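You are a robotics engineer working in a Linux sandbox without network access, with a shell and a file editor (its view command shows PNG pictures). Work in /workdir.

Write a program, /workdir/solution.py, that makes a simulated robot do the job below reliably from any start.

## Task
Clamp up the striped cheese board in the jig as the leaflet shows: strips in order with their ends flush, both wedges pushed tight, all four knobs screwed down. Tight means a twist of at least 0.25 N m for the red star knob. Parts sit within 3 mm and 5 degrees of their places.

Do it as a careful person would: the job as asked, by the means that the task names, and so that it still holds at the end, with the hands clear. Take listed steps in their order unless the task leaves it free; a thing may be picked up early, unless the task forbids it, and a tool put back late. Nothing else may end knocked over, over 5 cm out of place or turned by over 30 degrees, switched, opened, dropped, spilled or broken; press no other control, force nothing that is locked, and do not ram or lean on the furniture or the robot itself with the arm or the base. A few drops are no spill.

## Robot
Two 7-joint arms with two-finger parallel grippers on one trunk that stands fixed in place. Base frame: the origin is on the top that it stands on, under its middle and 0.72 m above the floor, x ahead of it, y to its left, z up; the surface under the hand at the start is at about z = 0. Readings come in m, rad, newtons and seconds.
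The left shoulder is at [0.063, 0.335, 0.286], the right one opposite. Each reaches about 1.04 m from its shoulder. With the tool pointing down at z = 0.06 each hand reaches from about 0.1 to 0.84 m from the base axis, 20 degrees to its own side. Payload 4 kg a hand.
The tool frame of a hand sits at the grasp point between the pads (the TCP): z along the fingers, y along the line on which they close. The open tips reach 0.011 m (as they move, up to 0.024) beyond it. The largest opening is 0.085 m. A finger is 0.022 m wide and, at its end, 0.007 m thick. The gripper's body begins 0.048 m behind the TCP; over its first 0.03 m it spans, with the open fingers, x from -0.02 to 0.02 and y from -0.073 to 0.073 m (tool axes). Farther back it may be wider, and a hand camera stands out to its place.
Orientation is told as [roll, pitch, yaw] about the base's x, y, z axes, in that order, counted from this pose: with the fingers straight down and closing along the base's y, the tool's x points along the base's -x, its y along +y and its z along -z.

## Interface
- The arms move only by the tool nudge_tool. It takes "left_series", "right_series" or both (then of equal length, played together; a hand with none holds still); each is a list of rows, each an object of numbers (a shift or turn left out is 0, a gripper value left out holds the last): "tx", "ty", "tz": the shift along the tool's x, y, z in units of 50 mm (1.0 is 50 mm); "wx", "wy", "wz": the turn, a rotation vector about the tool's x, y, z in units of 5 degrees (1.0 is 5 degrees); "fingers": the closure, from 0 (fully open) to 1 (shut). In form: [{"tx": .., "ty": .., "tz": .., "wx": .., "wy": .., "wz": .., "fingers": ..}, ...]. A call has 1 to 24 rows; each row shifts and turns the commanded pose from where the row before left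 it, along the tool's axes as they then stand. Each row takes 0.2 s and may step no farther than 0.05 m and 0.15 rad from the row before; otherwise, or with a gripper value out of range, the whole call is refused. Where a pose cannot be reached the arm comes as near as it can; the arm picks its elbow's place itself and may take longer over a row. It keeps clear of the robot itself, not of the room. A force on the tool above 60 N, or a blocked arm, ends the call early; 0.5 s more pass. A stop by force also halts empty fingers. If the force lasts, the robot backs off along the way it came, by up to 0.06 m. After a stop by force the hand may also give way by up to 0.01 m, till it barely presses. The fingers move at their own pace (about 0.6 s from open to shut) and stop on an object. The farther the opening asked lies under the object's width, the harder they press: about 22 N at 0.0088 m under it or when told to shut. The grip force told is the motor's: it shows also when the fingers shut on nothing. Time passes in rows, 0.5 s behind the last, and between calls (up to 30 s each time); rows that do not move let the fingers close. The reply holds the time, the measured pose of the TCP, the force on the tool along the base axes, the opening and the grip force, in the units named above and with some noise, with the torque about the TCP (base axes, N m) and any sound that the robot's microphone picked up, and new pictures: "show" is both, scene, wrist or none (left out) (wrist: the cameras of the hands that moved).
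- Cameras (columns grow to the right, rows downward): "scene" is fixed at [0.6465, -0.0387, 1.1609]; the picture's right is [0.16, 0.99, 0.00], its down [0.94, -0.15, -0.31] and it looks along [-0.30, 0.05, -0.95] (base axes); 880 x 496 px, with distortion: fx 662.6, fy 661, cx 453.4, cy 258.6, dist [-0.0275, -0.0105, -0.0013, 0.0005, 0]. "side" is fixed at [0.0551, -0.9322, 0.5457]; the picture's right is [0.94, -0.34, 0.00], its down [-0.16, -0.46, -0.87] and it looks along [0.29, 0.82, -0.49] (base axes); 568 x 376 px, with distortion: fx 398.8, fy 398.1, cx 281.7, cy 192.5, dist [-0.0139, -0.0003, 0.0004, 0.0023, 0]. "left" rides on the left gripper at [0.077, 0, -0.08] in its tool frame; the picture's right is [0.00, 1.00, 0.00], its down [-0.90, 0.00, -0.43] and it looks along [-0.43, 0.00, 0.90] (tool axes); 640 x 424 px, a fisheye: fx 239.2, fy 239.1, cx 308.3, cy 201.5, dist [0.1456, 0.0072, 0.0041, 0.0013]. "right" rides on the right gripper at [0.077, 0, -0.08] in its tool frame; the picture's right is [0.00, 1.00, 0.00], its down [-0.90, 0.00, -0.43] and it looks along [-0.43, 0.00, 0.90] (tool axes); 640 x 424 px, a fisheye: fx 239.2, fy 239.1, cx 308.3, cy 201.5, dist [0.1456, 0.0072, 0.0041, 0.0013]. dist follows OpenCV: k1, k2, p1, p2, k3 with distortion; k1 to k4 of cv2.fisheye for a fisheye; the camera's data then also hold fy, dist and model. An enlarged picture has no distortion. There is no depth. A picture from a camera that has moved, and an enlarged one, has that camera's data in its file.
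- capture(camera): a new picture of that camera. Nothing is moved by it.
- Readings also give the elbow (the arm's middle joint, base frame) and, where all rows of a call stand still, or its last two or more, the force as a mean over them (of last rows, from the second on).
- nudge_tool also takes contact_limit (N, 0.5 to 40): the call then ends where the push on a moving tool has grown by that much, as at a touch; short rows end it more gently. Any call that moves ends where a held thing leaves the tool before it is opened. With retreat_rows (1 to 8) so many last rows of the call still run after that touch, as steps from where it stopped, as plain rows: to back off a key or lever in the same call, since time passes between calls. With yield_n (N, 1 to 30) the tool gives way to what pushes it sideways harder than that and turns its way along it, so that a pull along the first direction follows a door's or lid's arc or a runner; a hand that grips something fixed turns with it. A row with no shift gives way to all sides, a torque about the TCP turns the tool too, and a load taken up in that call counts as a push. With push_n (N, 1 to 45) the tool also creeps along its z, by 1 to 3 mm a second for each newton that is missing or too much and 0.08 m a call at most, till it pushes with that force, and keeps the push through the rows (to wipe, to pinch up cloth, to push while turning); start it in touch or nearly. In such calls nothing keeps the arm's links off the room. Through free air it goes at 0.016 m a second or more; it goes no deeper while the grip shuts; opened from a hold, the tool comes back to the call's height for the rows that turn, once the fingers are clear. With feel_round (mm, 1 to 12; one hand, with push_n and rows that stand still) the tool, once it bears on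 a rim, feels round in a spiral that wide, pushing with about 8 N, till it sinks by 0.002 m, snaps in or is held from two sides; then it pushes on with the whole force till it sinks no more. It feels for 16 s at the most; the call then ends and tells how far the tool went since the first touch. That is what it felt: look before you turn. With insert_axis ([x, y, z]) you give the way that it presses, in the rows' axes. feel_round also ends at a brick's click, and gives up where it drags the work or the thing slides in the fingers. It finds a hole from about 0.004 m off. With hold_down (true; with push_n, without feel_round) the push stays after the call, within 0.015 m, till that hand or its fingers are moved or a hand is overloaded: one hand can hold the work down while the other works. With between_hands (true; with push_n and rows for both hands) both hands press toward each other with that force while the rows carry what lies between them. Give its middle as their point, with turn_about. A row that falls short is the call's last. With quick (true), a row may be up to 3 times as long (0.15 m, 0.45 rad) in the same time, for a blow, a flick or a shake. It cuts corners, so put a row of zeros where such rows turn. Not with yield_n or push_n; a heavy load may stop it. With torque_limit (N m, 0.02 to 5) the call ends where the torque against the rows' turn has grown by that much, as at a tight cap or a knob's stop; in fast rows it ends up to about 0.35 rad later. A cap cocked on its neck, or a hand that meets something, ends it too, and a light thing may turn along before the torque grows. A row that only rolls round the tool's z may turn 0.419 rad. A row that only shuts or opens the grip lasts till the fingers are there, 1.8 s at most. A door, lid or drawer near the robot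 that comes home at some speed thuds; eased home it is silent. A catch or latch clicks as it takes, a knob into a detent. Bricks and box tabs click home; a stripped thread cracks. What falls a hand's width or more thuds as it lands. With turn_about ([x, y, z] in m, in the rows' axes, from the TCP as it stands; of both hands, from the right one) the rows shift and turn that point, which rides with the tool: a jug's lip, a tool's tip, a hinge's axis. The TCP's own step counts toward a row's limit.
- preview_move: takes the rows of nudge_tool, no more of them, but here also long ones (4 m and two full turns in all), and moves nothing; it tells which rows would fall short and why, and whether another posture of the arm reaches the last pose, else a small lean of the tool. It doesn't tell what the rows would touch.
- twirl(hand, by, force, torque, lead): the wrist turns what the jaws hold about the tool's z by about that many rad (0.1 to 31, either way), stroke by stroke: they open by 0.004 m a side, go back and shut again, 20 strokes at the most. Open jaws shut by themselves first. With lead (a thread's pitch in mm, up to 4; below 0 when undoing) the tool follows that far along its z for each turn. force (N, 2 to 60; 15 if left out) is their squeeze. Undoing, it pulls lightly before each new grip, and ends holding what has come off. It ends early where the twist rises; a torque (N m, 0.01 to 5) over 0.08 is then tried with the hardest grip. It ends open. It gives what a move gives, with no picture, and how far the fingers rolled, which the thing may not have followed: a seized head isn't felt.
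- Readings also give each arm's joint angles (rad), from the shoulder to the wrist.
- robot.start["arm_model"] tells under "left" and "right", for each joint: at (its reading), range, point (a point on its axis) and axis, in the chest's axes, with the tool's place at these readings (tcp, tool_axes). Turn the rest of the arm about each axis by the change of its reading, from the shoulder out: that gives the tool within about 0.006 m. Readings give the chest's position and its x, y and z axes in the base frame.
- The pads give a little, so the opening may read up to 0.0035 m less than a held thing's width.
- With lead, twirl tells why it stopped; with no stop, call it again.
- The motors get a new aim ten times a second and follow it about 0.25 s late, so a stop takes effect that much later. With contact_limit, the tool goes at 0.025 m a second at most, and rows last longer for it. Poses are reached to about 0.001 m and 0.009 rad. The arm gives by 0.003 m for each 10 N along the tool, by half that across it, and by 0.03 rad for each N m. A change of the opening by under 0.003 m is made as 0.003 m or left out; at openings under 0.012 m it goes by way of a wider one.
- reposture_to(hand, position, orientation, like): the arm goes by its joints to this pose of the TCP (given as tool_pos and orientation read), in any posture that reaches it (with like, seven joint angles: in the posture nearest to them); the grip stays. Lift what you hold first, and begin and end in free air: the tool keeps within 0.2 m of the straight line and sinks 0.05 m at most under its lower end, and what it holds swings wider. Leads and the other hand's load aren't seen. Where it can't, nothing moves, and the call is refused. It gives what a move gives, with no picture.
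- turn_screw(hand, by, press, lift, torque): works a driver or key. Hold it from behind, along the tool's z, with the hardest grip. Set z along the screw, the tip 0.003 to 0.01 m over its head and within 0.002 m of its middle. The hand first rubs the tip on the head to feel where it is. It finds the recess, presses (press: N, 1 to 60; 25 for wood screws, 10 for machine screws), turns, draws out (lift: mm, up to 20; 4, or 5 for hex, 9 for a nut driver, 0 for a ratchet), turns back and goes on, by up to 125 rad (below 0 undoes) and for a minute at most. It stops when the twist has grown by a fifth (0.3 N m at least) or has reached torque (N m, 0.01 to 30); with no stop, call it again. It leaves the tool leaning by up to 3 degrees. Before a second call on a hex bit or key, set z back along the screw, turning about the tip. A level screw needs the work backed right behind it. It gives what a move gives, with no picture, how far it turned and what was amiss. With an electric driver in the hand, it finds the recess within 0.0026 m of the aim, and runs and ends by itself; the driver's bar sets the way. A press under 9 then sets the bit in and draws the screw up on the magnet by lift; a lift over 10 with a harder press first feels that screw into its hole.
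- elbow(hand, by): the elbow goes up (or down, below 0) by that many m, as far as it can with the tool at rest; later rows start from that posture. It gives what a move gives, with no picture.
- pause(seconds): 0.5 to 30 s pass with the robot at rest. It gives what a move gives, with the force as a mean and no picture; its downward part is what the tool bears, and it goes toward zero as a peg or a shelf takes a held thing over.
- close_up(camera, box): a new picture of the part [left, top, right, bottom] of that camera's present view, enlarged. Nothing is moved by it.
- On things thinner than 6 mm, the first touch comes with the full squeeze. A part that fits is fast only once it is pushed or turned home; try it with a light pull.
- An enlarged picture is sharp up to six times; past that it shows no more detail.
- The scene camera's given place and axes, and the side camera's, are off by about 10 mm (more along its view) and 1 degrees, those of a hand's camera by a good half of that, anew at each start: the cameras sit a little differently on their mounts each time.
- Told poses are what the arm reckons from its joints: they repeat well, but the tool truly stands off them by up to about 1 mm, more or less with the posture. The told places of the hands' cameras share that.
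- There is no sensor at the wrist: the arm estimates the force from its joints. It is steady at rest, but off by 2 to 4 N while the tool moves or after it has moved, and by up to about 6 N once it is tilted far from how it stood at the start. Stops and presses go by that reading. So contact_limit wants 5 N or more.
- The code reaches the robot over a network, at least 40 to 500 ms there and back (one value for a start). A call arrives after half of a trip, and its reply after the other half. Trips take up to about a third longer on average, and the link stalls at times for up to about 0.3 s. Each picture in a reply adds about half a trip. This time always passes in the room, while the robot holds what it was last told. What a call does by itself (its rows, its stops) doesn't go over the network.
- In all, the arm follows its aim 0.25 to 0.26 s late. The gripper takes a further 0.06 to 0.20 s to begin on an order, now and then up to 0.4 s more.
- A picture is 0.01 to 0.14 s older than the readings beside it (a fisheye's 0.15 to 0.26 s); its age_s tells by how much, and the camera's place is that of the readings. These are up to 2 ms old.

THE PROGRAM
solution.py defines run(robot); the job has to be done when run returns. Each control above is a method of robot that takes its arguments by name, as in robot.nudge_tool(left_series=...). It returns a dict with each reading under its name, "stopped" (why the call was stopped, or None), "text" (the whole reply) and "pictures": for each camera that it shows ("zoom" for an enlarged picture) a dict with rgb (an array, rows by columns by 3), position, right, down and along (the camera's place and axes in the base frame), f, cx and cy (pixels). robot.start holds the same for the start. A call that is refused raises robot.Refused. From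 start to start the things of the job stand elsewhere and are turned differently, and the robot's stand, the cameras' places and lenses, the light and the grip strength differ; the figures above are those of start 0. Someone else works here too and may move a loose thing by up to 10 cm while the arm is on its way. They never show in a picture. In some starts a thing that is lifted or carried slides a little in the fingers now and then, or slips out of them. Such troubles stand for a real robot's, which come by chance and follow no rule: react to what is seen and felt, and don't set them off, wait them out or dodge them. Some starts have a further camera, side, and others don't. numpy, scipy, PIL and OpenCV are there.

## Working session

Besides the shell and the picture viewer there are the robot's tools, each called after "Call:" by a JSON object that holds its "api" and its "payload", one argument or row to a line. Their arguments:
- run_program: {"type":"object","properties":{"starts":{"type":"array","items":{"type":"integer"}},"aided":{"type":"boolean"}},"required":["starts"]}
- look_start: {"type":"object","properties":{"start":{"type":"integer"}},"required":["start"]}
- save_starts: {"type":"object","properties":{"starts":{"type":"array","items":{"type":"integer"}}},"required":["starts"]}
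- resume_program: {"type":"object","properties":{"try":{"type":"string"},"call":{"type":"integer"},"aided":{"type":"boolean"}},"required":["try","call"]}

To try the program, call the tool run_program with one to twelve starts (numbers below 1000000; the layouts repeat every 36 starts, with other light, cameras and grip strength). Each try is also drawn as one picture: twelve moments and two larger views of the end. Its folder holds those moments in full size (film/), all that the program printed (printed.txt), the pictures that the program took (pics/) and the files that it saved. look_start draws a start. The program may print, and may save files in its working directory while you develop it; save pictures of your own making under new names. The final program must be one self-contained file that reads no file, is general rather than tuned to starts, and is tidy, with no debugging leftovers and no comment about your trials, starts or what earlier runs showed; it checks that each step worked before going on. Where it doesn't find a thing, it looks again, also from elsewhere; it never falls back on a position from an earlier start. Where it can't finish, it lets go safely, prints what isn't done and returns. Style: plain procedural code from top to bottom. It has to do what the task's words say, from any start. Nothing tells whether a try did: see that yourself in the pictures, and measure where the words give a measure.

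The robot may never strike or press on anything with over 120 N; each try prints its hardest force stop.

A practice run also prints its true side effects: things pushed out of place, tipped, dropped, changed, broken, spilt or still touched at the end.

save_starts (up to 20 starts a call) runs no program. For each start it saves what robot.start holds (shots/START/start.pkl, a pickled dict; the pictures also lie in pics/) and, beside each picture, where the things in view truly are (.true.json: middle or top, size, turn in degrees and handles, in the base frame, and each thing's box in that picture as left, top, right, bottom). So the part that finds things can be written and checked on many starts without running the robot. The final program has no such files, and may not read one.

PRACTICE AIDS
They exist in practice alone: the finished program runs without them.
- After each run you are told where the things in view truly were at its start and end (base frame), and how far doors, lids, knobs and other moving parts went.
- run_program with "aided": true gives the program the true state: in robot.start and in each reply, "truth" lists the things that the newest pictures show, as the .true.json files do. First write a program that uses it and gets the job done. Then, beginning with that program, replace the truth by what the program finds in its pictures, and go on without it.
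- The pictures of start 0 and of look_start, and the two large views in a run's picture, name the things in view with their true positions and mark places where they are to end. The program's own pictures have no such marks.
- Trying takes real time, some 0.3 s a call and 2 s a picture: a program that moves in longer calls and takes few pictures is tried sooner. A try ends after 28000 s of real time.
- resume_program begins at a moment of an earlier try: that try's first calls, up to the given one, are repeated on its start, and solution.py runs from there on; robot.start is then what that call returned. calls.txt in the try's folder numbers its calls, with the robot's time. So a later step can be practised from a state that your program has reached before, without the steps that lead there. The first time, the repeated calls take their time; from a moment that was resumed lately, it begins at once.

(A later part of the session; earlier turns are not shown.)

Call:
{"api": "run_program", "payload": {
  "starts": [84,85,86,87,88,89,90,91,92,93,94,95]
}}

```text
start 84: the program ran to its end; ended at 1618 s after 850 calls; force stops 0; side effects: none; picture: runs/045_start84/film.png
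truly, at the start (base frame, m): walnut strip middle [0.232, 0.717, 0.013], turned -109.0 degrees; maple strip middle [0.16, 0.043, 0.01], turned 90.0 degrees; padauk strip middle [0.484, 0.7, 0.01], turned -172.0 degrees; maple strip middle [0.654, 0.053, 0.01], turned -136.0 degrees; walnut strip middle [0.318, 0.861, 0.016], turned -95.0 degrees; cherry strip middle [0.331, 0.16, 0.016], turned -88.0 degrees; walnut strip middle [0.223, 0.612, 0.013], turned -89.0 degrees; maple strip middle [0.323, 0.796, 0.016], turned -89.0 degrees; padauk strip middle [0.47, 0.06, 0.01], turned 12.0 degrees; maple strip middle [0.318, 0.655, 0.016], turned -88.0 degrees; walnut strip middle [0.384, -0.047, 0.016], turned -9.0 degrees; pressure bar middle [0.192, -0.081, 0.009], turned 14.0 degrees; yellow wedge middle [0.676, 0.152, 0.016], turned -71.0 degrees; clamping caul middle [0.492, 0.451, 0.012], turned -94.0 degrees; yellow wedge middle [0.462, 0.189, 0.016], turned -114.0 degrees; clamping caul middle [0.524, 0.033, 0.012], turned -91.0 degrees
truly, at the end (base frame, m): walnut strip middle [0.348, 0.423, 0.028], turned -90.0 degrees; maple strip middle [0.347, 0.51, 0.028], turned 90.0 degrees; padauk strip middle [0.347, 0.496, 0.028], turned -90.0 degrees; maple strip middle [0.347, 0.482, 0.028], turned -90.0 degrees; walnut strip middle [0.347, 0.467, 0.028], turned -90.0 degrees; cherry strip middle [0.347, 0.445, 0.028], turned -90.0 degrees; walnut strip middle [0.347, 0.525, 0.028], turned 90.0 degrees; maple strip middle [0.348, 0.38, 0.028], turned 90.0 degrees; padauk strip middle [0.347, 0.394, 0.028], turned 90.0 degrees; maple strip middle [0.348, 0.408, 0.028], turned 90.0 degrees; walnut strip middle [0.348, 0.365, 0.028], turned 90.0 degrees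; pressure bar middle [0.349, 0.349, 0.027], turned 90.0 degrees; yellow wedge middle [0.374, 0.331, 0.034], turned 84.0 degrees; clamping caul middle [0.414, 0.42, 0.049], turned 90.0 degrees; yellow wedge middle [0.322, 0.332, 0.034], turned -84.0 degrees; clamping caul middle [0.282, 0.419, 0.049], turned 90.0 degrees
The board is clamped up.

start 85: the program ran to its end; ended at 1815 s after 993 calls; force stops 0; side effects: none; picture: runs/045_start85/film.png
truly, at the start (base frame, m): walnut strip middle [0.319, 0.404, 0.016], turned -93.0 degrees; maple strip middle [0.299, -0.117, 0.015], turned -75.0 degrees; padauk strip middle [0.315, 0.509, 0.016], turned -94.0 degrees; maple strip middle [0.385, -0.476, 0.01], turned -93.0 degrees; walnut strip middle [0.519, 0.44, 0.01], turned -92.0 degrees; cherry strip middle [0.34, -0.188, 0.016], turned -94.0 degrees; walnut strip middle [0.35, 0.265, 0.016], turned 75.0 degrees; maple strip middle [0.316, 0.455, 0.016], turned -89.0 degrees; padauk strip middle [0.315, -0.275, 0.016], turned 89.0 degrees; maple strip middle [0.331, 0.356, 0.016], turned -98.0 degrees; walnut strip middle [0.333, -0.237, 0.016], turned -91.0 degrees; pressure bar middle [0.35, -0.37, 0.015], turned -92.0 degrees; yellow wedge middle [0.47, -0.314, 0.016], turned -141.0 degrees; clamping caul middle [0.462, -0.062, 0.012], turned 88.0 degrees; yellow wedge middle [0.346, -0.319, 0.016], turned 61.0 degrees; clamping caul middle [0.542, -0.313, 0.012], turned -93.0 degrees
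truly, at the end (base frame, m): walnut strip middle [0.348, 0.117, 0.028], turned -90.0 degrees; maple strip middle [0.348, 0.03, 0.028], turned -90.0 degrees; padauk strip middle [0.348, 0.146, 0.028], turned -90.0 degrees; maple strip middle [0.348, 0.132, 0.028], turned -90.0 degrees; walnut strip middle [0.348, 0.175, 0.028], turned -90.0 degrees; cherry strip middle [0.348, 0.095, 0.028], turned -90.0 degrees; walnut strip middle [0.348, 0.073, 0.028], turned 90.0 degrees; maple strip middle [0.348, 0.058, 0.028], turned -90.0 degrees; padauk strip middle [0.348, 0.044, 0.028], turned -90.0 degrees; maple strip middle [0.348, 0.16, 0.028], turned -90.0 degrees; walnut strip middle [0.348, 0.015, 0.028], turned -90.0 degrees; pressure bar middle [0.348, -0.001, 0.027], turned -90.0 degrees; yellow wedge middle [0.374, -0.018, 0.034], turned 85.0 degrees; clamping caul middle [0.414, 0.07, 0.049], turned 90.0 degrees; yellow wedge middle [0.323, -0.018, 0.034], turned -85.0 degrees; clamping caul middle [0.282, 0.07, 0.049], turned 90.0 degrees
The board is clamped up.

start 86: the program ran to its end; ended at 1545 s after 874 calls; force stops 0; side effects: none; picture: runs/045_start86/film.png
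truly, at the start (base frame, m): walnut strip middle [0.334, 0.412, 0.016], turned -88.0 degrees; maple strip middle [0.344, -0.117, 0.016], turned -92.0 degrees; padauk strip middle [0.326, 0.543, 0.01], turned -82.0 degrees; maple strip middle [0.248, -0.353, 0.014], turned -91.0 degrees; walnut strip middle [0.322, 0.465, 0.016], turned -96.0 degrees; cherry strip middle [0.343, -0.183, 0.016], turned -93.0 degrees; walnut strip middle [0.337, 0.27, 0.016], turned -94.0 degrees; maple strip middle [0.255, 0.365, 0.014], turned -91.0 degrees; padauk strip middle [0.301, -0.275, 0.016], turned 85.0 degrees; maple strip middle [0.331, 0.318, 0.016], turned -89.0 degrees; walnut strip middle [0.233, -0.234, 0.013], turned -90.0 degrees; pressure bar middle [0.409, -0.444, 0.009], turned 128.0 degrees; yellow wedge middle [0.474, -0.249, 0.016], turned 162.0 degrees; clamping caul middle [0.484, 0.094, 0.012], turned -85.0 degrees; yellow wedge middle [0.636, -0.231, 0.016], turned 11.0 degrees; clamping caul middle [0.537, -0.28, 0.012], turned -89.0 degrees
truly, at the end (base frame, m): walnut strip middle [0.348, 0.117, 0.028], turned -90.0 degrees; maple strip middle [0.348, 0.132, 0.028], turned -90.0 degrees; padauk strip middle [0.348, 0.146, 0.028], turned -90.0 degrees; maple strip middle [0.347, 0.058, 0.028], turned -90.0 degrees; walnut strip middle [0.348, 0.073, 0.028], turned -90.0 degrees; cherry strip middle [0.348, 0.095, 0.028], turned -90.0 degrees; walnut strip middle [0.348, 0.175, 0.028], turned -90.0 degrees; maple strip middle [0.347, 0.03, 0.028], turned -90.0 degrees; padauk strip middle [0.348, 0.044, 0.028], turned 90.0 degrees; maple strip middle [0.348, 0.16, 0.028], turned -90.0 degrees; walnut strip middle [0.348, 0.015, 0.028], turned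 -90.0 degrees; pressure bar middle [0.35, -0.001, 0.027], turned -90.0 degrees; yellow wedge middle [0.375, -0.018, 0.034], turned 85.0 degrees; clamping caul middle [0.282, 0.069, 0.049], turned -90.0 degrees; yellow wedge middle [0.322, -0.018, 0.034], turned -85.0 degrees; clamping caul middle [0.414, 0.07, 0.049], turned 90.0 degrees
The board is clamped up.

start 87: the program ran to its end; ended at 2432 s after 1305 calls; force stops 0; side effects: none; picture: runs/045_start87/film.png
truly, at the start (base frame, m): walnut strip middle [0.335, 0.349, 0.016], turned -94.0 degrees; maple strip middle [0.139, -0.108, 0.01], turned -108.0 degrees; padauk strip middle [0.245, 0.311, 0.014], turned -91.0 degrees; maple strip middle [0.37, -0.374, 0.016], turned 97.0 degrees; walnut strip middle [0.391, 0.439, 0.016], turned -84.0 degrees; cherry strip middle [0.346, -0.238, 0.016], turned -90.0 degrees; walnut strip middle [0.335, 0.202, 0.016], turned -96.0 degrees; maple strip middle [0.441, 0.388, 0.013], turned -89.0 degrees; padauk strip middle [0.325, -0.328, 0.016], turned -91.0 degrees; maple strip middle [0.336, 0.255, 0.016], turned -91.0 degrees; walnut strip middle [0.336, -0.295, 0.016], turned -91.0 degrees; pressure bar middle [0.188, -0.425, 0.009], turned 66.0 degrees; yellow wedge middle [0.456, -0.171, 0.016], turned 94.0 degrees; clamping caul middle [0.506, 0.009, 0.012], turned -91.0 degrees; yellow wedge middle [0.647, -0.233, 0.016], turned -98.0 degrees; clamping caul middle [0.541, -0.331, 0.012], turned -91.0 degrees
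truly, at the end (base frame, m): walnut strip middle [0.348, 0.125, 0.028], turned -90.0 degrees; maple strip middle [0.348, 0.008, 0.028], turned -90.0 degrees; padauk strip middle [0.348, 0.096, 0.028], turned -90.0 degrees; maple strip middle [0.348, 0.11, 0.028], turned 90.0 degrees; walnut strip middle [0.348, 0.067, 0.028], turned -90.0 degrees; cherry strip middle [0.348, 0.045, 0.028], turned -90.0 degrees; walnut strip middle [0.348, 0.023, 0.028], turned -90.0 degrees; maple strip middle [0.348, 0.082, 0.028], turned -90.0 degrees; padauk strip middle [0.348, -0.006, 0.028], turned -90.0 degrees; maple strip middle [0.348, -0.02, 0.028], turned 90.0 degrees; walnut strip middle [0.348, -0.035, 0.028], turned -90.0 degrees; pressure bar middle [0.349, -0.051, 0.027], turned 90.0 degrees; yellow wedge middle [0.322, -0.068, 0.034], turned -85.0 degrees; clamping caul middle [0.283, 0.02, 0.049], turned 90.0 degrees; yellow wedge middle [0.374, -0.069, 0.034], turned 84.0 degrees; clamping caul middle [0.414, 0.02, 0.049], turned 90.0 degrees
The board is clamped up.

start 88: the program ran to its end; ended at 1846 s after 863 calls; force stops 0; side effects: none; picture: runs/045_start88/film.png
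truly, at the start (base frame, m): walnut strip middle [0.33, 0.404, 0.016], turned -91.0 degrees; maple strip middle [0.332, -0.115, 0.016], turned -93.0 degrees; padauk strip middle [0.334, 0.365, 0.016], turned -90.0 degrees; maple strip middle [0.322, -0.308, 0.016], turned 63.0 degrees; walnut strip middle [0.338, 0.543, 0.007], turned 92.0 degrees; cherry strip middle [0.332, -0.183, 0.016], turned -88.0 degrees; walnut strip middle [0.243, 0.25, 0.014], turned -75.0 degrees; maple strip middle [0.283, 0.446, 0.016], turned 81.0 degrees; padauk strip middle [0.255, -0.471, 0.01], turned 84.0 degrees; maple strip middle [0.316, 0.324, 0.016], turned -87.0 degrees; walnut strip middle [0.333, -0.237, 0.016], turned -91.0 degrees; pressure bar middle [0.333, -0.387, 0.015], turned -87.0 degrees; yellow wedge middle [0.472, -0.146, 0.016], turned -94.0 degrees; clamping caul middle [0.5, 0.071, 0.012], turned -95.0 degrees; yellow wedge middle [0.611, -0.231, 0.016], turned -58.0 degrees; clamping caul middle [0.537, -0.288, 0.012], turned -86.0 degrees
truly, at the end (base frame, m): walnut strip middle [0.348, 0.073, 0.028], turned -90.0 degrees; maple strip middle [0.348, 0.058, 0.028], turned -90.0 degrees; padauk strip middle [0.348, 0.146, 0.028], turned -90.0 degrees; maple strip middle [0.348, 0.16, 0.028], turned 90.0 degrees; walnut strip middle [0.348, 0.015, 0.028], turned 90.0 degrees; cherry strip middle [0.348, 0.095, 0.028], turned -90.0 degrees; walnut strip middle [0.348, 0.117, 0.028], turned -90.0 degrees; maple strip middle [0.348, 0.03, 0.028], turned 90.0 degrees; padauk strip middle [0.348, 0.044, 0.028], turned 90.0 degrees; maple strip middle [0.348, 0.132, 0.028], turned -90.0 degrees; walnut strip middle [0.348, 0.175, 0.028], turned -90.0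 degrees; pressure bar middle [0.349, -0.001, 0.027], turned -90.0 degrees; yellow wedge middle [0.322, -0.018, 0.034], turned -85.0 degrees; clamping caul middle [0.414, 0.07, 0.049], turned -90.0 degrees; yellow wedge middle [0.374, -0.018, 0.034], turned 85.0 degrees; clamping caul middle [0.282, 0.071, 0.049], turned 90.0 degrees
The board is clamped up.

start 89: the program ran to its end; ended at 2444 s after 1392 calls; force stops 0; side effects: none; picture: runs/045_start89/film.png
truly, at the start (base frame, m): walnut strip middle [0.33, 0.354, 0.016], turned -91.0 degrees; maple strip middle [0.144, -0.104, 0.01], turned 87.0 degrees; padauk strip middle [0.248, 0.309, 0.014], turned -80.0 degrees; maple strip middle [0.171, -0.401, 0.01], turned 86.0 degrees; walnut strip middle [0.406, 0.491, 0.007], turned 96.0 degrees; cherry strip middle [0.332, -0.219, 0.016], turned -93.0 degrees; walnut strip middle [0.333, 0.213, 0.016], turned -85.0 degrees; maple strip middle [0.564, 0.332, 0.01], turned -177.0 degrees; padauk strip middle [0.272, -0.356, 0.015], turned 84.0 degrees; maple strip middle [0.314, 0.257, 0.016], turned -88.0 degrees; walnut strip middle [0.347, -0.282, 0.016], turned -84.0 degrees; pressure bar middle [0.303, -0.484, 0.012], turned -123.0 degrees; yellow wedge middle [0.465, -0.352, 0.016], turned 6.0 degrees; clamping caul middle [0.499, 0.025, 0.012], turned -91.0 degrees; yellow wedge middle [0.469, -0.229, 0.016], turned -158.0 degrees; clamping caul middle [0.549, -0.374, 0.012], turned -79.0 degrees
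truly, at the end (base frame, m): walnut strip middle [0.347, 0.067, 0.028], turned -90.0 degrees; maple strip middle [0.343, 0.008, 0.028], turned 90.0 degrees; padauk strip middle [0.348, 0.096, 0.028], turned -90.0 degrees; maple strip middle [0.171, -0.401, 0.01], turned 86.0 degrees; walnut strip middle [0.406, 0.491, 0.007], turned 96.0 degrees; cherry strip middle [0.346, 0.045, 0.028], turned -90.0 degrees; walnut strip middle [0.345, 0.023, 0.028], turned -90.0 degrees; maple strip middle [0.347, 0.082, 0.028], turned 90.0 degrees; padauk strip middle [0.342, -0.006, 0.028], turned 90.0 degrees; maple strip middle [0.348, 0.11, 0.028], turned -90.0 degrees; walnut strip middle [0.348, 0.125, 0.028], turned -90.0 degrees; pressure bar middle [0.303, -0.484, 0.012], turned -123.0 degrees; yellow wedge middle [0.465, -0.352, 0.016], turned 6.0 degrees; clamping caul middle [0.499, 0.025, 0.012], turned -91.0 degrees; yellow wedge middle [0.469, -0.229, 0.016], turned -158.0 degrees; clamping caul middle [0.549, -0.374, 0.012], turned -79.0 degrees
Stopped: the next step does not succeed
Not done: padauk strip 9, maple strip 10, walnut strip 11, pressure bar, wedge 1, wedge 2, caul 1, caul 2, knob 1, knob 2, knob 3, knob 4, tightening the wedges

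start 90: the program ran to its end; ended at 1869 s after 974 calls; force stops 0; side effects: none; picture: runs/045_start90/film.png
truly, at the start (base frame, m): walnut strip middle [0.314, 0.376, 0.016], turned -91.0 degrees; maple strip middle [0.256, -0.498, 0.01], turned 106.0 degrees; padauk strip middle [0.444, 0.312, 0.013], turned -95.0 degrees; maple strip middle [0.349, -0.17, 0.016], turned -96.0 degrees; walnut strip middle [0.317, 0.467, 0.016], turned -93.0 degrees; cherry strip middle [0.275, -0.265, 0.016], turned 106.0 degrees; walnut strip middle [0.329, 0.218, 0.016], turned -87.0 degrees; maple strip middle [0.408, 0.418, 0.014], turned 87.0 degrees; padauk strip middle [0.329, -0.348, 0.016], turned -89.0 degrees; maple strip middle [0.337, 0.267, 0.016], turned -90.0 degrees; walnut strip middle [0.171, 0.009, 0.01], turned -5.0 degrees; pressure bar middle [0.331, -0.397, 0.015], turned -84.0 degrees; yellow wedge middle [0.507, -0.242, 0.016], turned 60.0 degrees; clamping caul middle [0.499, 0.017, 0.012], turned -89.0 degrees; yellow wedge middle [0.466, -0.476, 0.016], turned -104.0 degrees; clamping caul middle [0.583, -0.362, 0.012], turned -165.0 degrees
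truly, at the end (base frame, m): walnut strip middle [0.347, -0.035, 0.028], turned -90.0 degrees; maple strip middle [0.348, 0.008, 0.028], turned -90.0 degrees; padauk strip middle [0.348, -0.006, 0.028], turned -90.0 degrees; maple strip middle [0.348, 0.11, 0.028], turned -90.0 degrees; walnut strip middle [0.348, 0.067, 0.028], turned -90.0 degrees; cherry strip middle [0.348, 0.045, 0.028], turned -90.0 degrees; walnut strip middle [0.348, 0.125, 0.028], turned -90.0 degrees; maple strip middle [0.348, -0.02, 0.028], turned 90.0 degrees; padauk strip middle [0.348, 0.096, 0.028], turned -90.0 degrees; maple strip middle [0.348, 0.082, 0.028], turned -90.0 degrees; walnut strip middle [0.348, 0.023, 0.028], turned -90.0 degrees; pressure bar middle [0.348, -0.051, 0.027], turned -90.0 degrees; yellow wedge middle [0.374, -0.068, 0.034], turned 85.0 degrees; clamping caul middle [0.282, 0.02, 0.049], turned 90.0 degrees; yellow wedge middle [0.322, -0.068, 0.034], turned -85.0 degrees; clamping caul middle [0.414, 0.02, 0.049], turned -90.0 degrees
The board is clamped up.

start 91: the program ran to its end; ended at 1567 s after 841 calls; force stops 0; side effects: none; picture: runs/045_start91/film.png
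truly, at the start (base frame, m): walnut strip middle [0.393, 0.414, 0.015], turned 93.0 degrees; maple strip middle [0.326, -0.129, 0.016], turned -89.0 degrees; padauk strip middle [0.32, 0.367, 0.016], turned -91.0 degrees; maple strip middle [0.258, -0.459, 0.01], turned -109.0 degrees; walnut strip middle [0.311, 0.451, 0.016], turned -86.0 degrees; cherry strip middle [0.278, -0.191, 0.016], turned -88.0 degrees; walnut strip middle [0.328, 0.25, 0.016], turned -91.0 degrees; maple strip middle [0.568, 0.468, 0.01], turned -150.0 degrees; padauk strip middle [0.228, -0.279, 0.013], turned -67.0 degrees; maple strip middle [0.257, 0.325, 0.014], turned -89.0 degrees; walnut strip middle [0.655, -0.21, 0.01], turned 138.0 degrees; pressure bar middle [0.537, -0.409, 0.009], turned -113.0 degrees; yellow wedge middle [0.463, -0.184, 0.016], turned -90.0 degrees; clamping caul middle [0.502, -0.005, 0.012], turned -86.0 degrees; yellow wedge middle [0.41, -0.419, 0.016], turned 158.0 degrees; clamping caul middle [0.575, -0.323, 0.012], turned 2.0 degrees
truly, at the end (base frame, m): walnut strip middle [0.348, 0.117, 0.028], turned 90.0 degrees; maple strip middle [0.348, 0.132, 0.028], turned 90.0 degrees; padauk strip middle [0.348, 0.146, 0.028], turned -90.0 degrees; maple strip middle [0.348, 0.03, 0.028], turned -90.0 degrees; walnut strip middle [0.348, 0.175, 0.028], turned -90.0 degrees; cherry strip middle [0.348, 0.095, 0.028], turned 90.0 degrees; walnut strip middle [0.348, 0.015, 0.028], turned -90.0 degrees; maple strip middle [0.348, 0.16, 0.028], turned -90.0 degrees; padauk strip middle [0.348, 0.044, 0.028], turned -90.0 degrees; maple strip middle [0.348, 0.058, 0.028], turned -90.0 degrees; walnut strip middle [0.348, 0.073, 0.028], turned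 -90.0 degrees; pressure bar middle [0.348, -0.001, 0.027], turned -90.0 degrees; yellow wedge middle [0.374, -0.018, 0.034], turned 85.0 degrees; clamping caul middle [0.282, 0.07, 0.049], turned 90.0 degrees; yellow wedge middle [0.323, -0.018, 0.034], turned -85.0 degrees; clamping caul middle [0.415, 0.071, 0.049], turned 90.0 degrees
The board is clamped up.

start 92: the program ran to its end; ended at 1839 s after 924 calls; force stops 0; side effects: none; picture: runs/045_start92/film.png
truly, at the start (base frame, m): walnut strip middle [0.33, 0.354, 0.016], turned -91.0 degrees; maple strip middle [0.346, -0.175, 0.016], turned -95.0 degrees; padauk strip middle [0.341, 0.32, 0.016], turned -90.0 degrees; maple strip middle [0.344, -0.393, 0.016], turned -83.0 degrees; walnut strip middle [0.422, 0.472, 0.014], turned 88.0 degrees; cherry strip middle [0.316, -0.231, 0.016], turned -92.0 degrees; walnut strip middle [0.251, 0.204, 0.014], turned -72.0 degrees; maple strip middle [0.333, 0.394, 0.016], turned -91.0 degrees; padauk strip middle [0.346, -0.335, 0.016], turned 86.0 degrees; maple strip middle [0.348, 0.271, 0.016], turned -87.0 degrees; walnut strip middle [0.34, -0.276, 0.016], turned -86.0 degrees; pressure bar middle [0.234, -0.461, 0.011], turned -100.0 degrees; yellow wedge middle [0.508, -0.226, 0.016], turned -160.0 degrees; clamping caul middle [0.494, 0.042, 0.012], turned -84.0 degrees; yellow wedge middle [0.612, -0.286, 0.016], turned -128.0 degrees; clamping caul middle [0.504, -0.414, 0.012], turned -109.0 degrees
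truly, at the end (base frame, m): walnut strip middle [0.347, -0.035, 0.028], turned -90.0 degrees; maple strip middle [0.348, 0.082, 0.028], turned -90.0 degrees; padauk strip middle [0.348, -0.006, 0.028], turned -90.0 degrees; maple strip middle [0.348, -0.02, 0.028], turned 90.0 degrees; walnut strip middle [0.348, 0.125, 0.028], turned 90.0 degrees; cherry strip middle [0.348, 0.045, 0.028], turned -90.0 degrees; walnut strip middle [0.348, 0.067, 0.028], turned 90.0 degrees; maple strip middle [0.348, 0.008, 0.028], turned -90.0 degrees; padauk strip middle [0.348, 0.096, 0.028], turned 90.0 degrees; maple strip middle [0.348, 0.11, 0.028], turned -90.0 degrees; walnut strip middle [0.348, 0.023, 0.028], turned -90.0 degrees; pressure bar middle [0.349, -0.051, 0.027], turned -90.0 degrees; yellow wedge middle [0.374, -0.068, 0.034], turned 85.0 degrees; clamping caul middle [0.414, 0.02, 0.049], turned -90.0 degrees; yellow wedge middle [0.322, -0.068, 0.034], turned -84.0 degrees; clamping caul middle [0.282, 0.02, 0.049], turned 90.0 degrees
The board is clamped up.

start 93: the program ran to its end; ended at 1782 s after 835 calls; force stops 0; side effects: none; picture: runs/045_start93/film.png
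truly, at the start (base frame, m): walnut strip middle [0.321, 0.402, 0.016], turned -96.0 degrees; maple strip middle [0.327, -0.113, 0.016], turned -90.0 degrees; padauk strip middle [0.333, 0.532, 0.01], turned -89.0 degrees; maple strip middle [0.333, -0.442, 0.013], turned 61.0 degrees; walnut strip middle [0.333, 0.494, 0.016], turned -89.0 degrees; cherry strip middle [0.329, -0.179, 0.016], turned -96.0 degrees; walnut strip middle [0.343, 0.258, 0.016], turned -99.0 degrees; maple strip middle [0.336, 0.455, 0.016], turned -85.0 degrees; padauk strip middle [0.339, -0.303, 0.016], turned -98.0 degrees; maple strip middle [0.218, 0.342, 0.013], turned -97.0 degrees; walnut strip middle [0.327, -0.233, 0.016], turned -87.0 degrees; pressure bar middle [0.319, -0.345, 0.015], turned -90.0 degrees; yellow wedge middle [0.444, -0.193, 0.016], turned 11.0 degrees; clamping caul middle [0.493, 0.057, 0.012], turned -97.0 degrees; yellow wedge middle [0.51, -0.233, 0.016], turned -110.0 degrees; clamping caul middle [0.576, -0.35, 0.012], turned -153.0 degrees
truly, at the end (base frame, m): walnut strip middle [0.348, 0.175, 0.028], turned -90.0 degrees; maple strip middle [0.348, 0.132, 0.028], turned 90.0 degrees; padauk strip middle [0.348, 0.044, 0.028], turned -90.0 degrees; maple strip middle [0.348, 0.16, 0.028], turned 90.0 degrees; walnut strip middle [0.348, 0.015, 0.028], turned -90.0 degrees; cherry strip middle [0.348, 0.095, 0.028], turned -90.0 degrees; walnut strip middle [0.348, 0.117, 0.028], turned -90.0 degrees; maple strip middle [0.348, 0.058, 0.028], turned -90.0 degrees; padauk strip middle [0.348, 0.146, 0.028], turned -90.0 degrees; maple strip middle [0.348, 0.03, 0.028], turned -90.0 degrees; walnut strip middle [0.348, 0.073, 0.028], turned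 -90.0 degrees; pressure bar middle [0.348, -0.001, 0.027], turned -90.0 degrees; yellow wedge middle [0.323, -0.018, 0.034], turned -85.0 degrees; clamping caul middle [0.283, 0.07, 0.049], turned -90.0 degrees; yellow wedge middle [0.375, -0.019, 0.034], turned 84.0 degrees; clamping caul middle [0.414, 0.07, 0.049], turned -90.0 degrees
The board is clamped up.

start 94: the program ran to its end; ended at 2495 s after 1309 calls; force stops 0; side effects: none; picture: runs/045_start94/film.png
truly, at the start (base frame, m): walnut strip middle [0.506, 0.481, 0.01], turned 90.0 degrees; maple strip middle [0.282, -0.282, 0.016], turned 90.0 degrees; padauk strip middle [0.336, 0.31, 0.016], turned -89.0 degrees; maple strip middle [0.259, -0.156, 0.014], turned 76.0 degrees; walnut strip middle [0.417, 0.427, 0.014], turned -102.0 degrees; cherry strip middle [0.346, -0.232, 0.016], turned -85.0 degrees; walnut strip middle [0.242, 0.202, 0.014], turned -91.0 degrees; maple strip middle [0.304, 0.369, 0.016], turned -98.0 degrees; padauk strip middle [0.323, -0.347, 0.016], turned -88.0 degrees; maple strip middle [0.345, 0.267, 0.016], turned -91.0 degrees; walnut strip middle [0.252, -0.517, 0.01], turned -84.0 degrees; pressure bar middle [0.317, -0.411, 0.015], turned -92.0 degrees; yellow wedge middle [0.463, -0.306, 0.016], turned -56.0 degrees; clamping caul middle [0.476, 0.016, 0.012], turned -90.0 degrees; yellow wedge middle [0.632, -0.257, 0.016], turned -128.0 degrees; clamping caul middle [0.571, -0.378, 0.012], turned -177.0 degrees
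truly, at the end (base frame, m): walnut strip middle [0.348, 0.125, 0.028], turned 90.0 degrees; maple strip middle [0.348, 0.008, 0.028], turned -90.0 degrees; padauk strip middle [0.348, 0.096, 0.028], turned -90.0 degrees; maple strip middle [0.348, -0.02, 0.028], turned -90.0 degrees; walnut strip middle [0.348, 0.067, 0.028], turned -90.0 degrees; cherry strip middle [0.348, 0.045, 0.028], turned -90.0 degrees; walnut strip middle [0.348, -0.035, 0.028], turned -90.0 degrees; maple strip middle [0.348, 0.082, 0.028], turned -90.0 degrees; padauk strip middle [0.347, -0.006, 0.028], turned -90.0 degrees; maple strip middle [0.348, 0.11, 0.028], turned -90.0 degrees; walnut strip middle [0.348, 0.023, 0.028], turned 90.0 degrees; pressure bar middle [0.349, -0.051, 0.027], turned -90.0 degrees; yellow wedge middle [0.323, -0.068, 0.034], turned -84.0 degrees; clamping caul middle [0.283, 0.02, 0.049], turned -90.0 degrees; yellow wedge middle [0.374, -0.068, 0.034], turned 85.0 degrees; clamping caul middle [0.414, 0.019, 0.049], turned -90.0 degrees
Stopped: the next step does not succeed
Not done: knob 4

start 95: the program ran to its end; ended at 1575 s after 847 calls; force stops 0; side effects: none; picture: runs/045_start95/film.png
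truly, at the start (base frame, m): walnut strip middle [0.348, 0.365, 0.016], turned -93.0 degrees; maple strip middle [0.269, -0.155, 0.015], turned 88.0 degrees; padauk strip middle [0.328, 0.314, 0.016], turned -84.0 degrees; maple strip middle [0.319, -0.399, 0.016], turned -88.0 degrees; walnut strip middle [0.449, 0.423, 0.013], turned 85.0 degrees; cherry strip middle [0.327, -0.208, 0.016], turned -96.0 degrees; walnut strip middle [0.266, 0.209, 0.015], turned 105.0 degrees; maple strip middle [0.262, 0.436, 0.015], turned 100.0 degrees; padauk strip middle [0.443, -0.353, 0.013], turned -91.0 degrees; maple strip middle [0.338, 0.273, 0.016], turned -87.0 degrees; walnut strip middle [0.315, -0.26, 0.016], turned -87.0 degrees; pressure bar middle [0.244, -0.441, 0.013], turned -91.0 degrees; yellow wedge middle [0.477, -0.231, 0.016], turned 4.0 degrees; clamping caul middle [0.478, -0.019, 0.012], turned -92.0 degrees; yellow wedge middle [0.461, -0.414, 0.016], turned -170.0 degrees; clamping caul middle [0.606, -0.372, 0.012], turned -87.0 degrees
truly, at the end (base frame, m): walnut strip middle [0.348, 0.125, 0.028], turned -90.0 degrees; maple strip middle [0.348, -0.02, 0.028], turned 90.0 degrees; padauk strip middle [0.348, 0.096, 0.028], turned -90.0 degrees; maple strip middle [0.348, 0.082, 0.028], turned -90.0 degrees; walnut strip middle [0.348, 0.067, 0.028], turned 90.0 degrees; cherry strip middle [0.348, 0.045, 0.028], turned -90.0 degrees; walnut strip middle [0.348, -0.035, 0.028], turned -90.0 degrees; maple strip middle [0.348, 0.008, 0.028], turned 90.0 degrees; padauk strip middle [0.348, -0.006, 0.028], turned -90.0 degrees; maple strip middle [0.348, 0.11, 0.028], turned -90.0 degrees; walnut strip middle [0.348, 0.023, 0.028],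 turned -90.0 degrees; pressure bar middle [0.349, -0.051, 0.027], turned -90.0 degrees; yellow wedge middle [0.323, -0.068, 0.034], turned -85.0 degrees; clamping caul middle [0.283, 0.02, 0.049], turned -90.0 degrees; yellow wedge middle [0.374, -0.068, 0.034], turned 85.0 degrees; clamping caul middle [0.414, 0.021, 0.049], turned 90.0 degrees
The board is clamped up.
```

```bash
cd /workdir && ls runs/045_start89 runs/045_start89/pics | head -20; ls runs/045_start89/pics | wc -l; head -c 1500 runs/045_start89/calls.txt; grep -n -i "stop\|sound\|thud" runs/045_start89/calls.txt | cut -c1-200 | head -20
```

```text
runs/045_start89:
calls.txt
film
film.png
pics
printed.txt
solution.py

runs/045_start89/pics:
000_left.json
000_left.png
000_right.json
000_right.png
000_scene.json
000_scene.png
000_side.json
000_side.png
008_zoom.json
008_zoom.png
010_zoom.json
702
1 1.3 s nudge_tool
2 8.8 s reposture_to
3 9.6 s nudge_tool
4 17.8 s reposture_to
5 20.0 s nudge_tool
6 20.0 s close_up
7 22.3 s nudge_tool
8 22.4 s close_up
9 24.6 s nudge_tool
10 24.7 s close_up
11 26.6 s nudge_tool
12 26.6 s close_up
13 28.7 s nudge_tool
14 28.8 s close_up
15 30.6 s nudge_tool
16 30.7 s close_up
17 32.9 s nudge_tool
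18 33.0 s close_up
19 36.8 s nudge_tool
20 36.9 s close_up
21 39.1 s nudge_tool
22 39.2 s close_up
23 41.2 s nudge_tool
24 41.3 s close_up
25 43.6 s nudge_tool
26 43.7 s close_up
27 46.5 s nudge_tool
28 46.6 s close_up
29 49.7 s nudge_tool
30 49.8 s close_up
31 52.8 s nudge_tool
32 52.9 s close_up
33 55.9 s nudge_tool
34 56.0 s close_up
35 61.9 s nudge_tool
36 63.7 s nudge_tool
37 66.9 s reposture_to
38 69.5 s nudge_tool
39 69.6 s close_up
40 71.8 s nudge_tool
41 71.9 s close_up
42 73.9 s nudge_tool
43 74.0 s close_up
44 76.0 s nudge_tool
45 76.1 s close_up
46 79.4 s nudge_tool
47 79.5 s close_up
48 81.7 s nudge_tool
49 81.8 s close_up
50 83.8 s nudge_tool
51 83.9 s close_up
52 86.2 s nudge_tool
53 86.2 s close_up
54 88.8 s nudge_tool
55 88.8 s close_up
56 91.9 s nudge_tool
57 91.9 s close_up
58 95.1 s nudge_tool
59 95.2 s close_up
60 98.2 s nudge_tool
61 98.3 s close_up
62 103.2 s nudge_tool
63 109.5 s reposture_to
64 133.8 s nudge_tool
65 134.6 s reposture_to
66 134.7 s close_up
67 135.8 s nudge_tool
68 137.5 s nudge_tool
69 138.5 s nudge_tool
70 139.9 s nudge_tool
71 143.3 s nudge_tool
72 144.2 s reposture_to
73 144.2 s close_up
74 145.1 s nu
```

View /workdir/runs/045_start89/film.png

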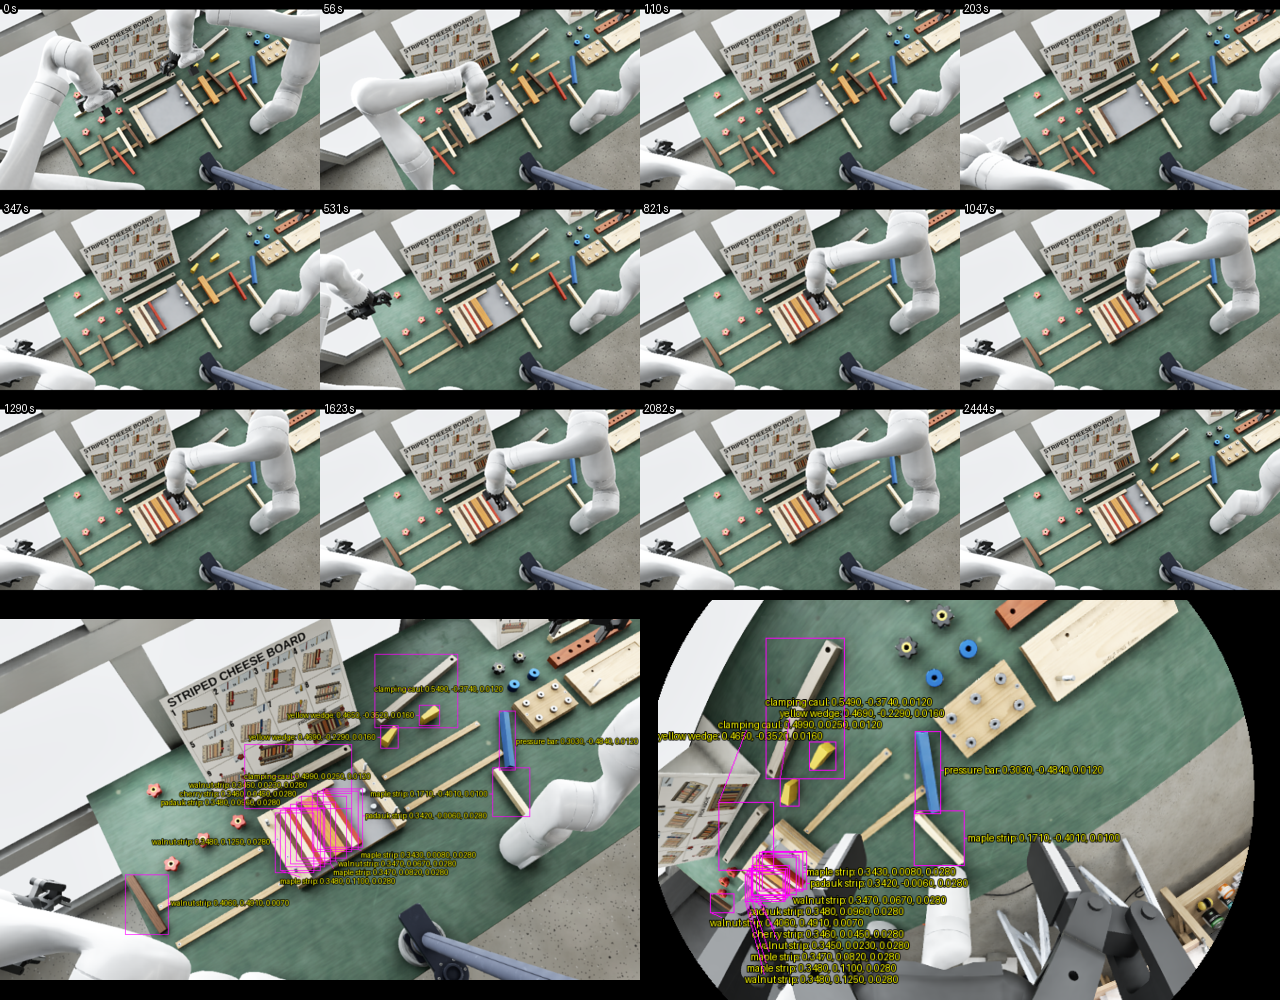

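View /workdir/runs/045_start94/film.png

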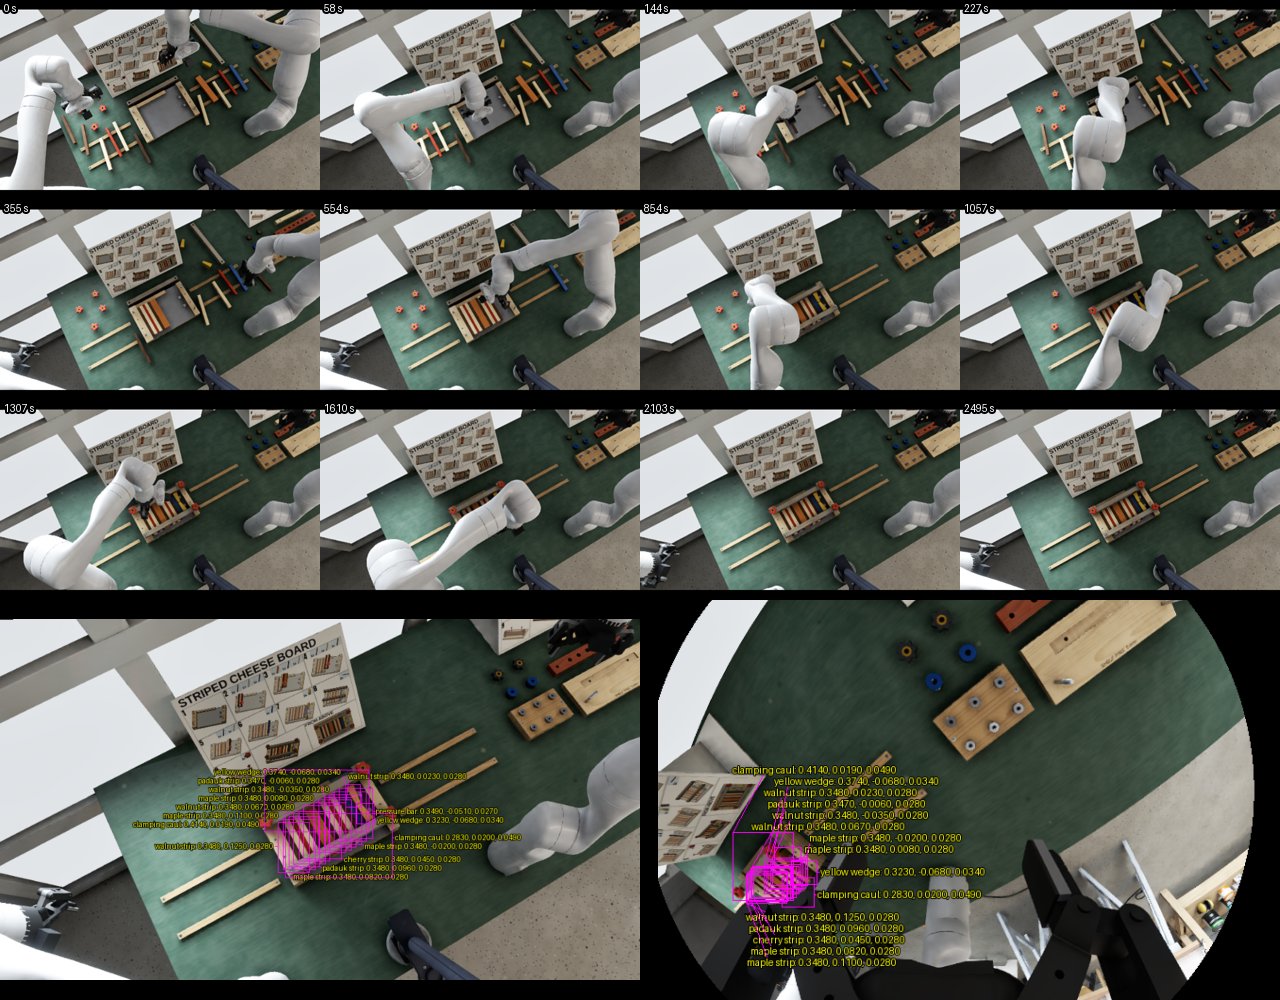

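```bash
cd /workdir && cat > mos.py <<'EOF'
import sys,glob,re,json
from PIL import Image,ImageDraw
run,lo,hi=sys.argv[1],int(sys.argv[2]),int(sys.argv[3]);cols=int(sys.argv[4]);w=int(sys.argv[5])
fs=sorted(glob.glob(f'runs/{run}/pics/*_zoom.png'),key=lambda f:int(f.split('/')[-1].split('_')[0]))
fs=[f for f in fs if lo<=int(f.split('/')[-1].split('_')[0])<=hi]
rows=-(-len(fs)//cols);M=Image.new('RGB',(cols*w,rows*w))
for i,f in enumerate(fs):
    im=Image.open(f).convert('RGB');im.thumbnail((w,w));ImageDraw.Draw(im).text((3,3),f.split('/')[-1].split('_')[0],fill=(255,255,0));M.paste(im,(i%cols*w,i//cols*w))
M.save('v/a.png');print(len(fs))
EOF
ls runs/045_start89/pics | grep zoom.png | sed 's/_zoom.png//' | sort -n | tr '\n' ' '; echo; grep close_up runs/045_start89/calls.txt | awk '{printf "%s(%d) ",$1,$2}'; cat runs/045_start89/pics/010_zoom.json
```

```text
008 010 013 015 017 020 022 025 027 029 032 034 037 039 042 049 051 053 056 058 061 063 065 068 070 073 075 083 091 108 117 126 134 136 138 140 143 145 147 149 151 154 159 162 164 166 177 180 188 204 210 217 236 243 259 262 270 286 289 297 312 318 325 341 349 358 365 367 369 371 373 376 378 380 382 384 389 391 394 396 407 410 417 433 436 443 459 464 471 487 495 503 511 513 515 517 519 521 523 525 527 529 534 537 539 541 552 560 568 575 577 579 582 584 586 588 590 592 594 599 601 603 605 616 624 632 639 641 643 645 647 650 652 654 656 658 663 665 667 669 680 688 696 703 705 707 709 711 713 716 718 720 722 727 729 731 733 744 752 760 767 769 771 773 775 777 779 781 783 785 791 793 795 797 807 815 824 831 833 835 837 839 841 843 845 847 849 854 856 858 860 871 879 887 894 896 898 900 902 904 906 908 910 912 917 919 921 924 934 942 950 957 960 962 964 966 968 970 972 974 976 981 983 985 987 997 1006 1014 1021 1023 1025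 1027 1029 1031 1033 1035 1037 1039 1044 1046 1048 1050 1061 1069 1077 1084 1086 1088 1090 1092 1094 1096 1098 1100 1102 1107 1109 1111 1113 1124 1132 1140 1147 1149 1151 1153 1155 1157 1159 1161 1163 1165 1170 1172 1174 1176 1187 1195 1203 1210 1212 1214 1216 1218 1220 1222 1224 1226 1228 1233 1235 1237 1239 1250 1258 1266 1273 1275 1277 1279 1281 1283 1285 1287 1289 1291 1296 1298 1300 1302 1313 1321 1329 1336 1338 1340 1342 1344 1346 1348 1350 1352 1354 1359 1361 1363 1365 1375 1384 1392 1399 1401 1403 1405 1407 1409 1411 1413 1415 1417 1422 1424 1426 1428 1438 1446 1455 
6(20) 8(22) 10(24) 12(26) 14(28) 16(30) 18(33) 20(36) 22(39) 24(41) 26(43) 28(46) 30(49) 32(52) 34(56) 39(69) 41(71) 43(74) 45(76) 47(79) 49(81) 51(83) 53(86) 55(88) 57(91) 59(95) 61(98) 66(134) 73(144) 88(164) 96(173) 104(182) 111(195) 113(196) 115(198) 117(200) 119(202) 121(204) 123(208) 125(210) 127(212) 129(215) 134(225) 136(227) 138(229) 140(231) 150(266) 153(271) 160(279) 175(300) 180(312) 187(321) 204(350) 211(357) 226(378) 229(382) 236(393) 251(413) 254(418) 261(427) 276(448) 281(458) 288(468) 303(489) 311(497) 319(507) 326(520) 328(522) 330(524) 332(527) 334(529) 336(531) 338(535) 340(537) 342(539) 344(541) 349(555) 351(557) 353(560) 355(562) 365(607) 368(611) 375(620) 390(641) 393(645) 400(654) 415(674) 420(684) 427(694) 442(714) 450(723) 458(732) 465(744) 467(747) 469(749) 471(751) 473(753) 475(755) 477(759) 479(761) 481(764) 483(766) 488(776) 490(778) 492(781) 494(783) 504(828) 512(837) 520(847) 527(858) 529(860) 531(862) 533(864) 535(866) 537(868) 539(872) 541(874) 543(876) 545(878) 550(889) 552(892) 554(894) 556(897) 566(936) 574(946) 582(955) 589(968) 591(970) 593(972) 595(975) 597(977) 599(979) 601(983) 603(985) 605(987) 607(989) 612(1002) 614(1005) 616(1007) 618(1009) 628(1054) 636(1064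) 644(1073) 651(1086) 653(1089) 655(1091) 657(1093) 659(1095) 661(1098) 663(1102) 665(1104) 667(1106) 669(1108) 674(1117) 676(1120) 678(1122) 680(1124) 690(1165) 698(1174) 706(1183) 713(1196) 715(1198) 717(1201) 719(1203) 721(1205) 723(1207) 725(1211) 727(1213) 729(1215) 731(1217) 736(1228) 738(1230) 740(1232) 742(1234) 752(1279) 760(1288) 768(1298) 775(1310) 777(1312) 779(1314) 781(1317) 783(1319) 785(1321) 787(1325) 789(1327) 791(1330) 793(1332) 798(1344) 800(1346) 802(1348) 804(1351) 814(1396) 822(1405) 830(1414) 837(1425) 839(1427) 841(1429) 843(1432) 845(1433) 847(1436) 849(1440) 851(1443) 853(1445) 855(1448) 860(1457) 862(1459) 864(1461) 866(1463) 876(1509) 884(1518) 892(1527) 899(1538) 901(1541) 903(1543) 905(1544) 907(1546) 909(1548) 911(1553) 913(1555) 915(1558) 917(1560) 922(1570) 924(1572) 926(1574) 928(1576) 938(1621) 946(1630) 954(1639) 961(1652) 963(1654) 965(1656) 967(1659) 969(1661) 971(1663) 973(1667) 975(1669) 977(1671) 979(1674) 984(1687) 986(1689) 988(1691) 990(1693) 1000(1739) 1008(1748) 1016(1757) 1023(1770) 1025(1772) 1027(1774) 1029(1777) 1031(1779) 1033(1781) 1035(1785) 1037(1787) 1039(1789) 1041(1791) 1046(1802) 1048(1804) 1050(1806) 1052(1808) 1062(1854) 1070(1863) 1078(1872) 1085(1884) 1087(1887) 1089(1890) 1091(1892) 1093(1894) 1095(1895) 1097(1900) 1099(1902) 1101(1905) 1103(1907) 1108(1917) 1110(1919) 1112(1921) 1114(1923) 1124(1968) 1132(1977) 1140(1987) 1147(2000) 1149(2002) 1151(2004) 1153(2008) 1155(2010) 1157(2012) 1159(2017) 1161(2019) 1163(2021) 1165(2024) 1170(2037) 1172(2040) 1174(2042) 1176(2044) 1186(2089) 1194(2099) 1202(2108) 1209(2120) 1211(2122) 1213(2124) 1215(2126) 1217(2128) 1219(2130) 1221(2134) 1223(2137) 1225(2139) 1227(2141) 1232(2151) 1234(2154) 1236(2156) 1238(2158) 1248(2204) 1256(2213) 1264(2222) 1271(2234) 1273(2236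) 1275(2238) 1277(2240) 1279(2242) 1281(2244) 1283(2248) 1285(2250) 1287(2252) 1289(2255) 1294(2265) 1296(2267) 1298(2269) 1300(2271) 1310(2310) 1318(2319) 1326(2328) 1333(2341) 1335(2343) 1337(2345) 1339(2347) 1341(2349) 1343(2351) 1345(2355) 1347(2358) 1349(2360) 1351(2362) 1356(2375) 1358(2377) 1360(2379) 1362(2382) 1372(2418) 1380(2428) 1388(2437) {"position": [0.2988, 0.0464, 0.3948], "right": [0.002, -1.0, -0.0006], "down": [-0.9024, -0.0021, 0.4309], "along": [-0.4309, -0.0004, -0.9024], "f": 358.7, "cx": 320.6, "cy": 508.4, "age_s": 0.174}
```

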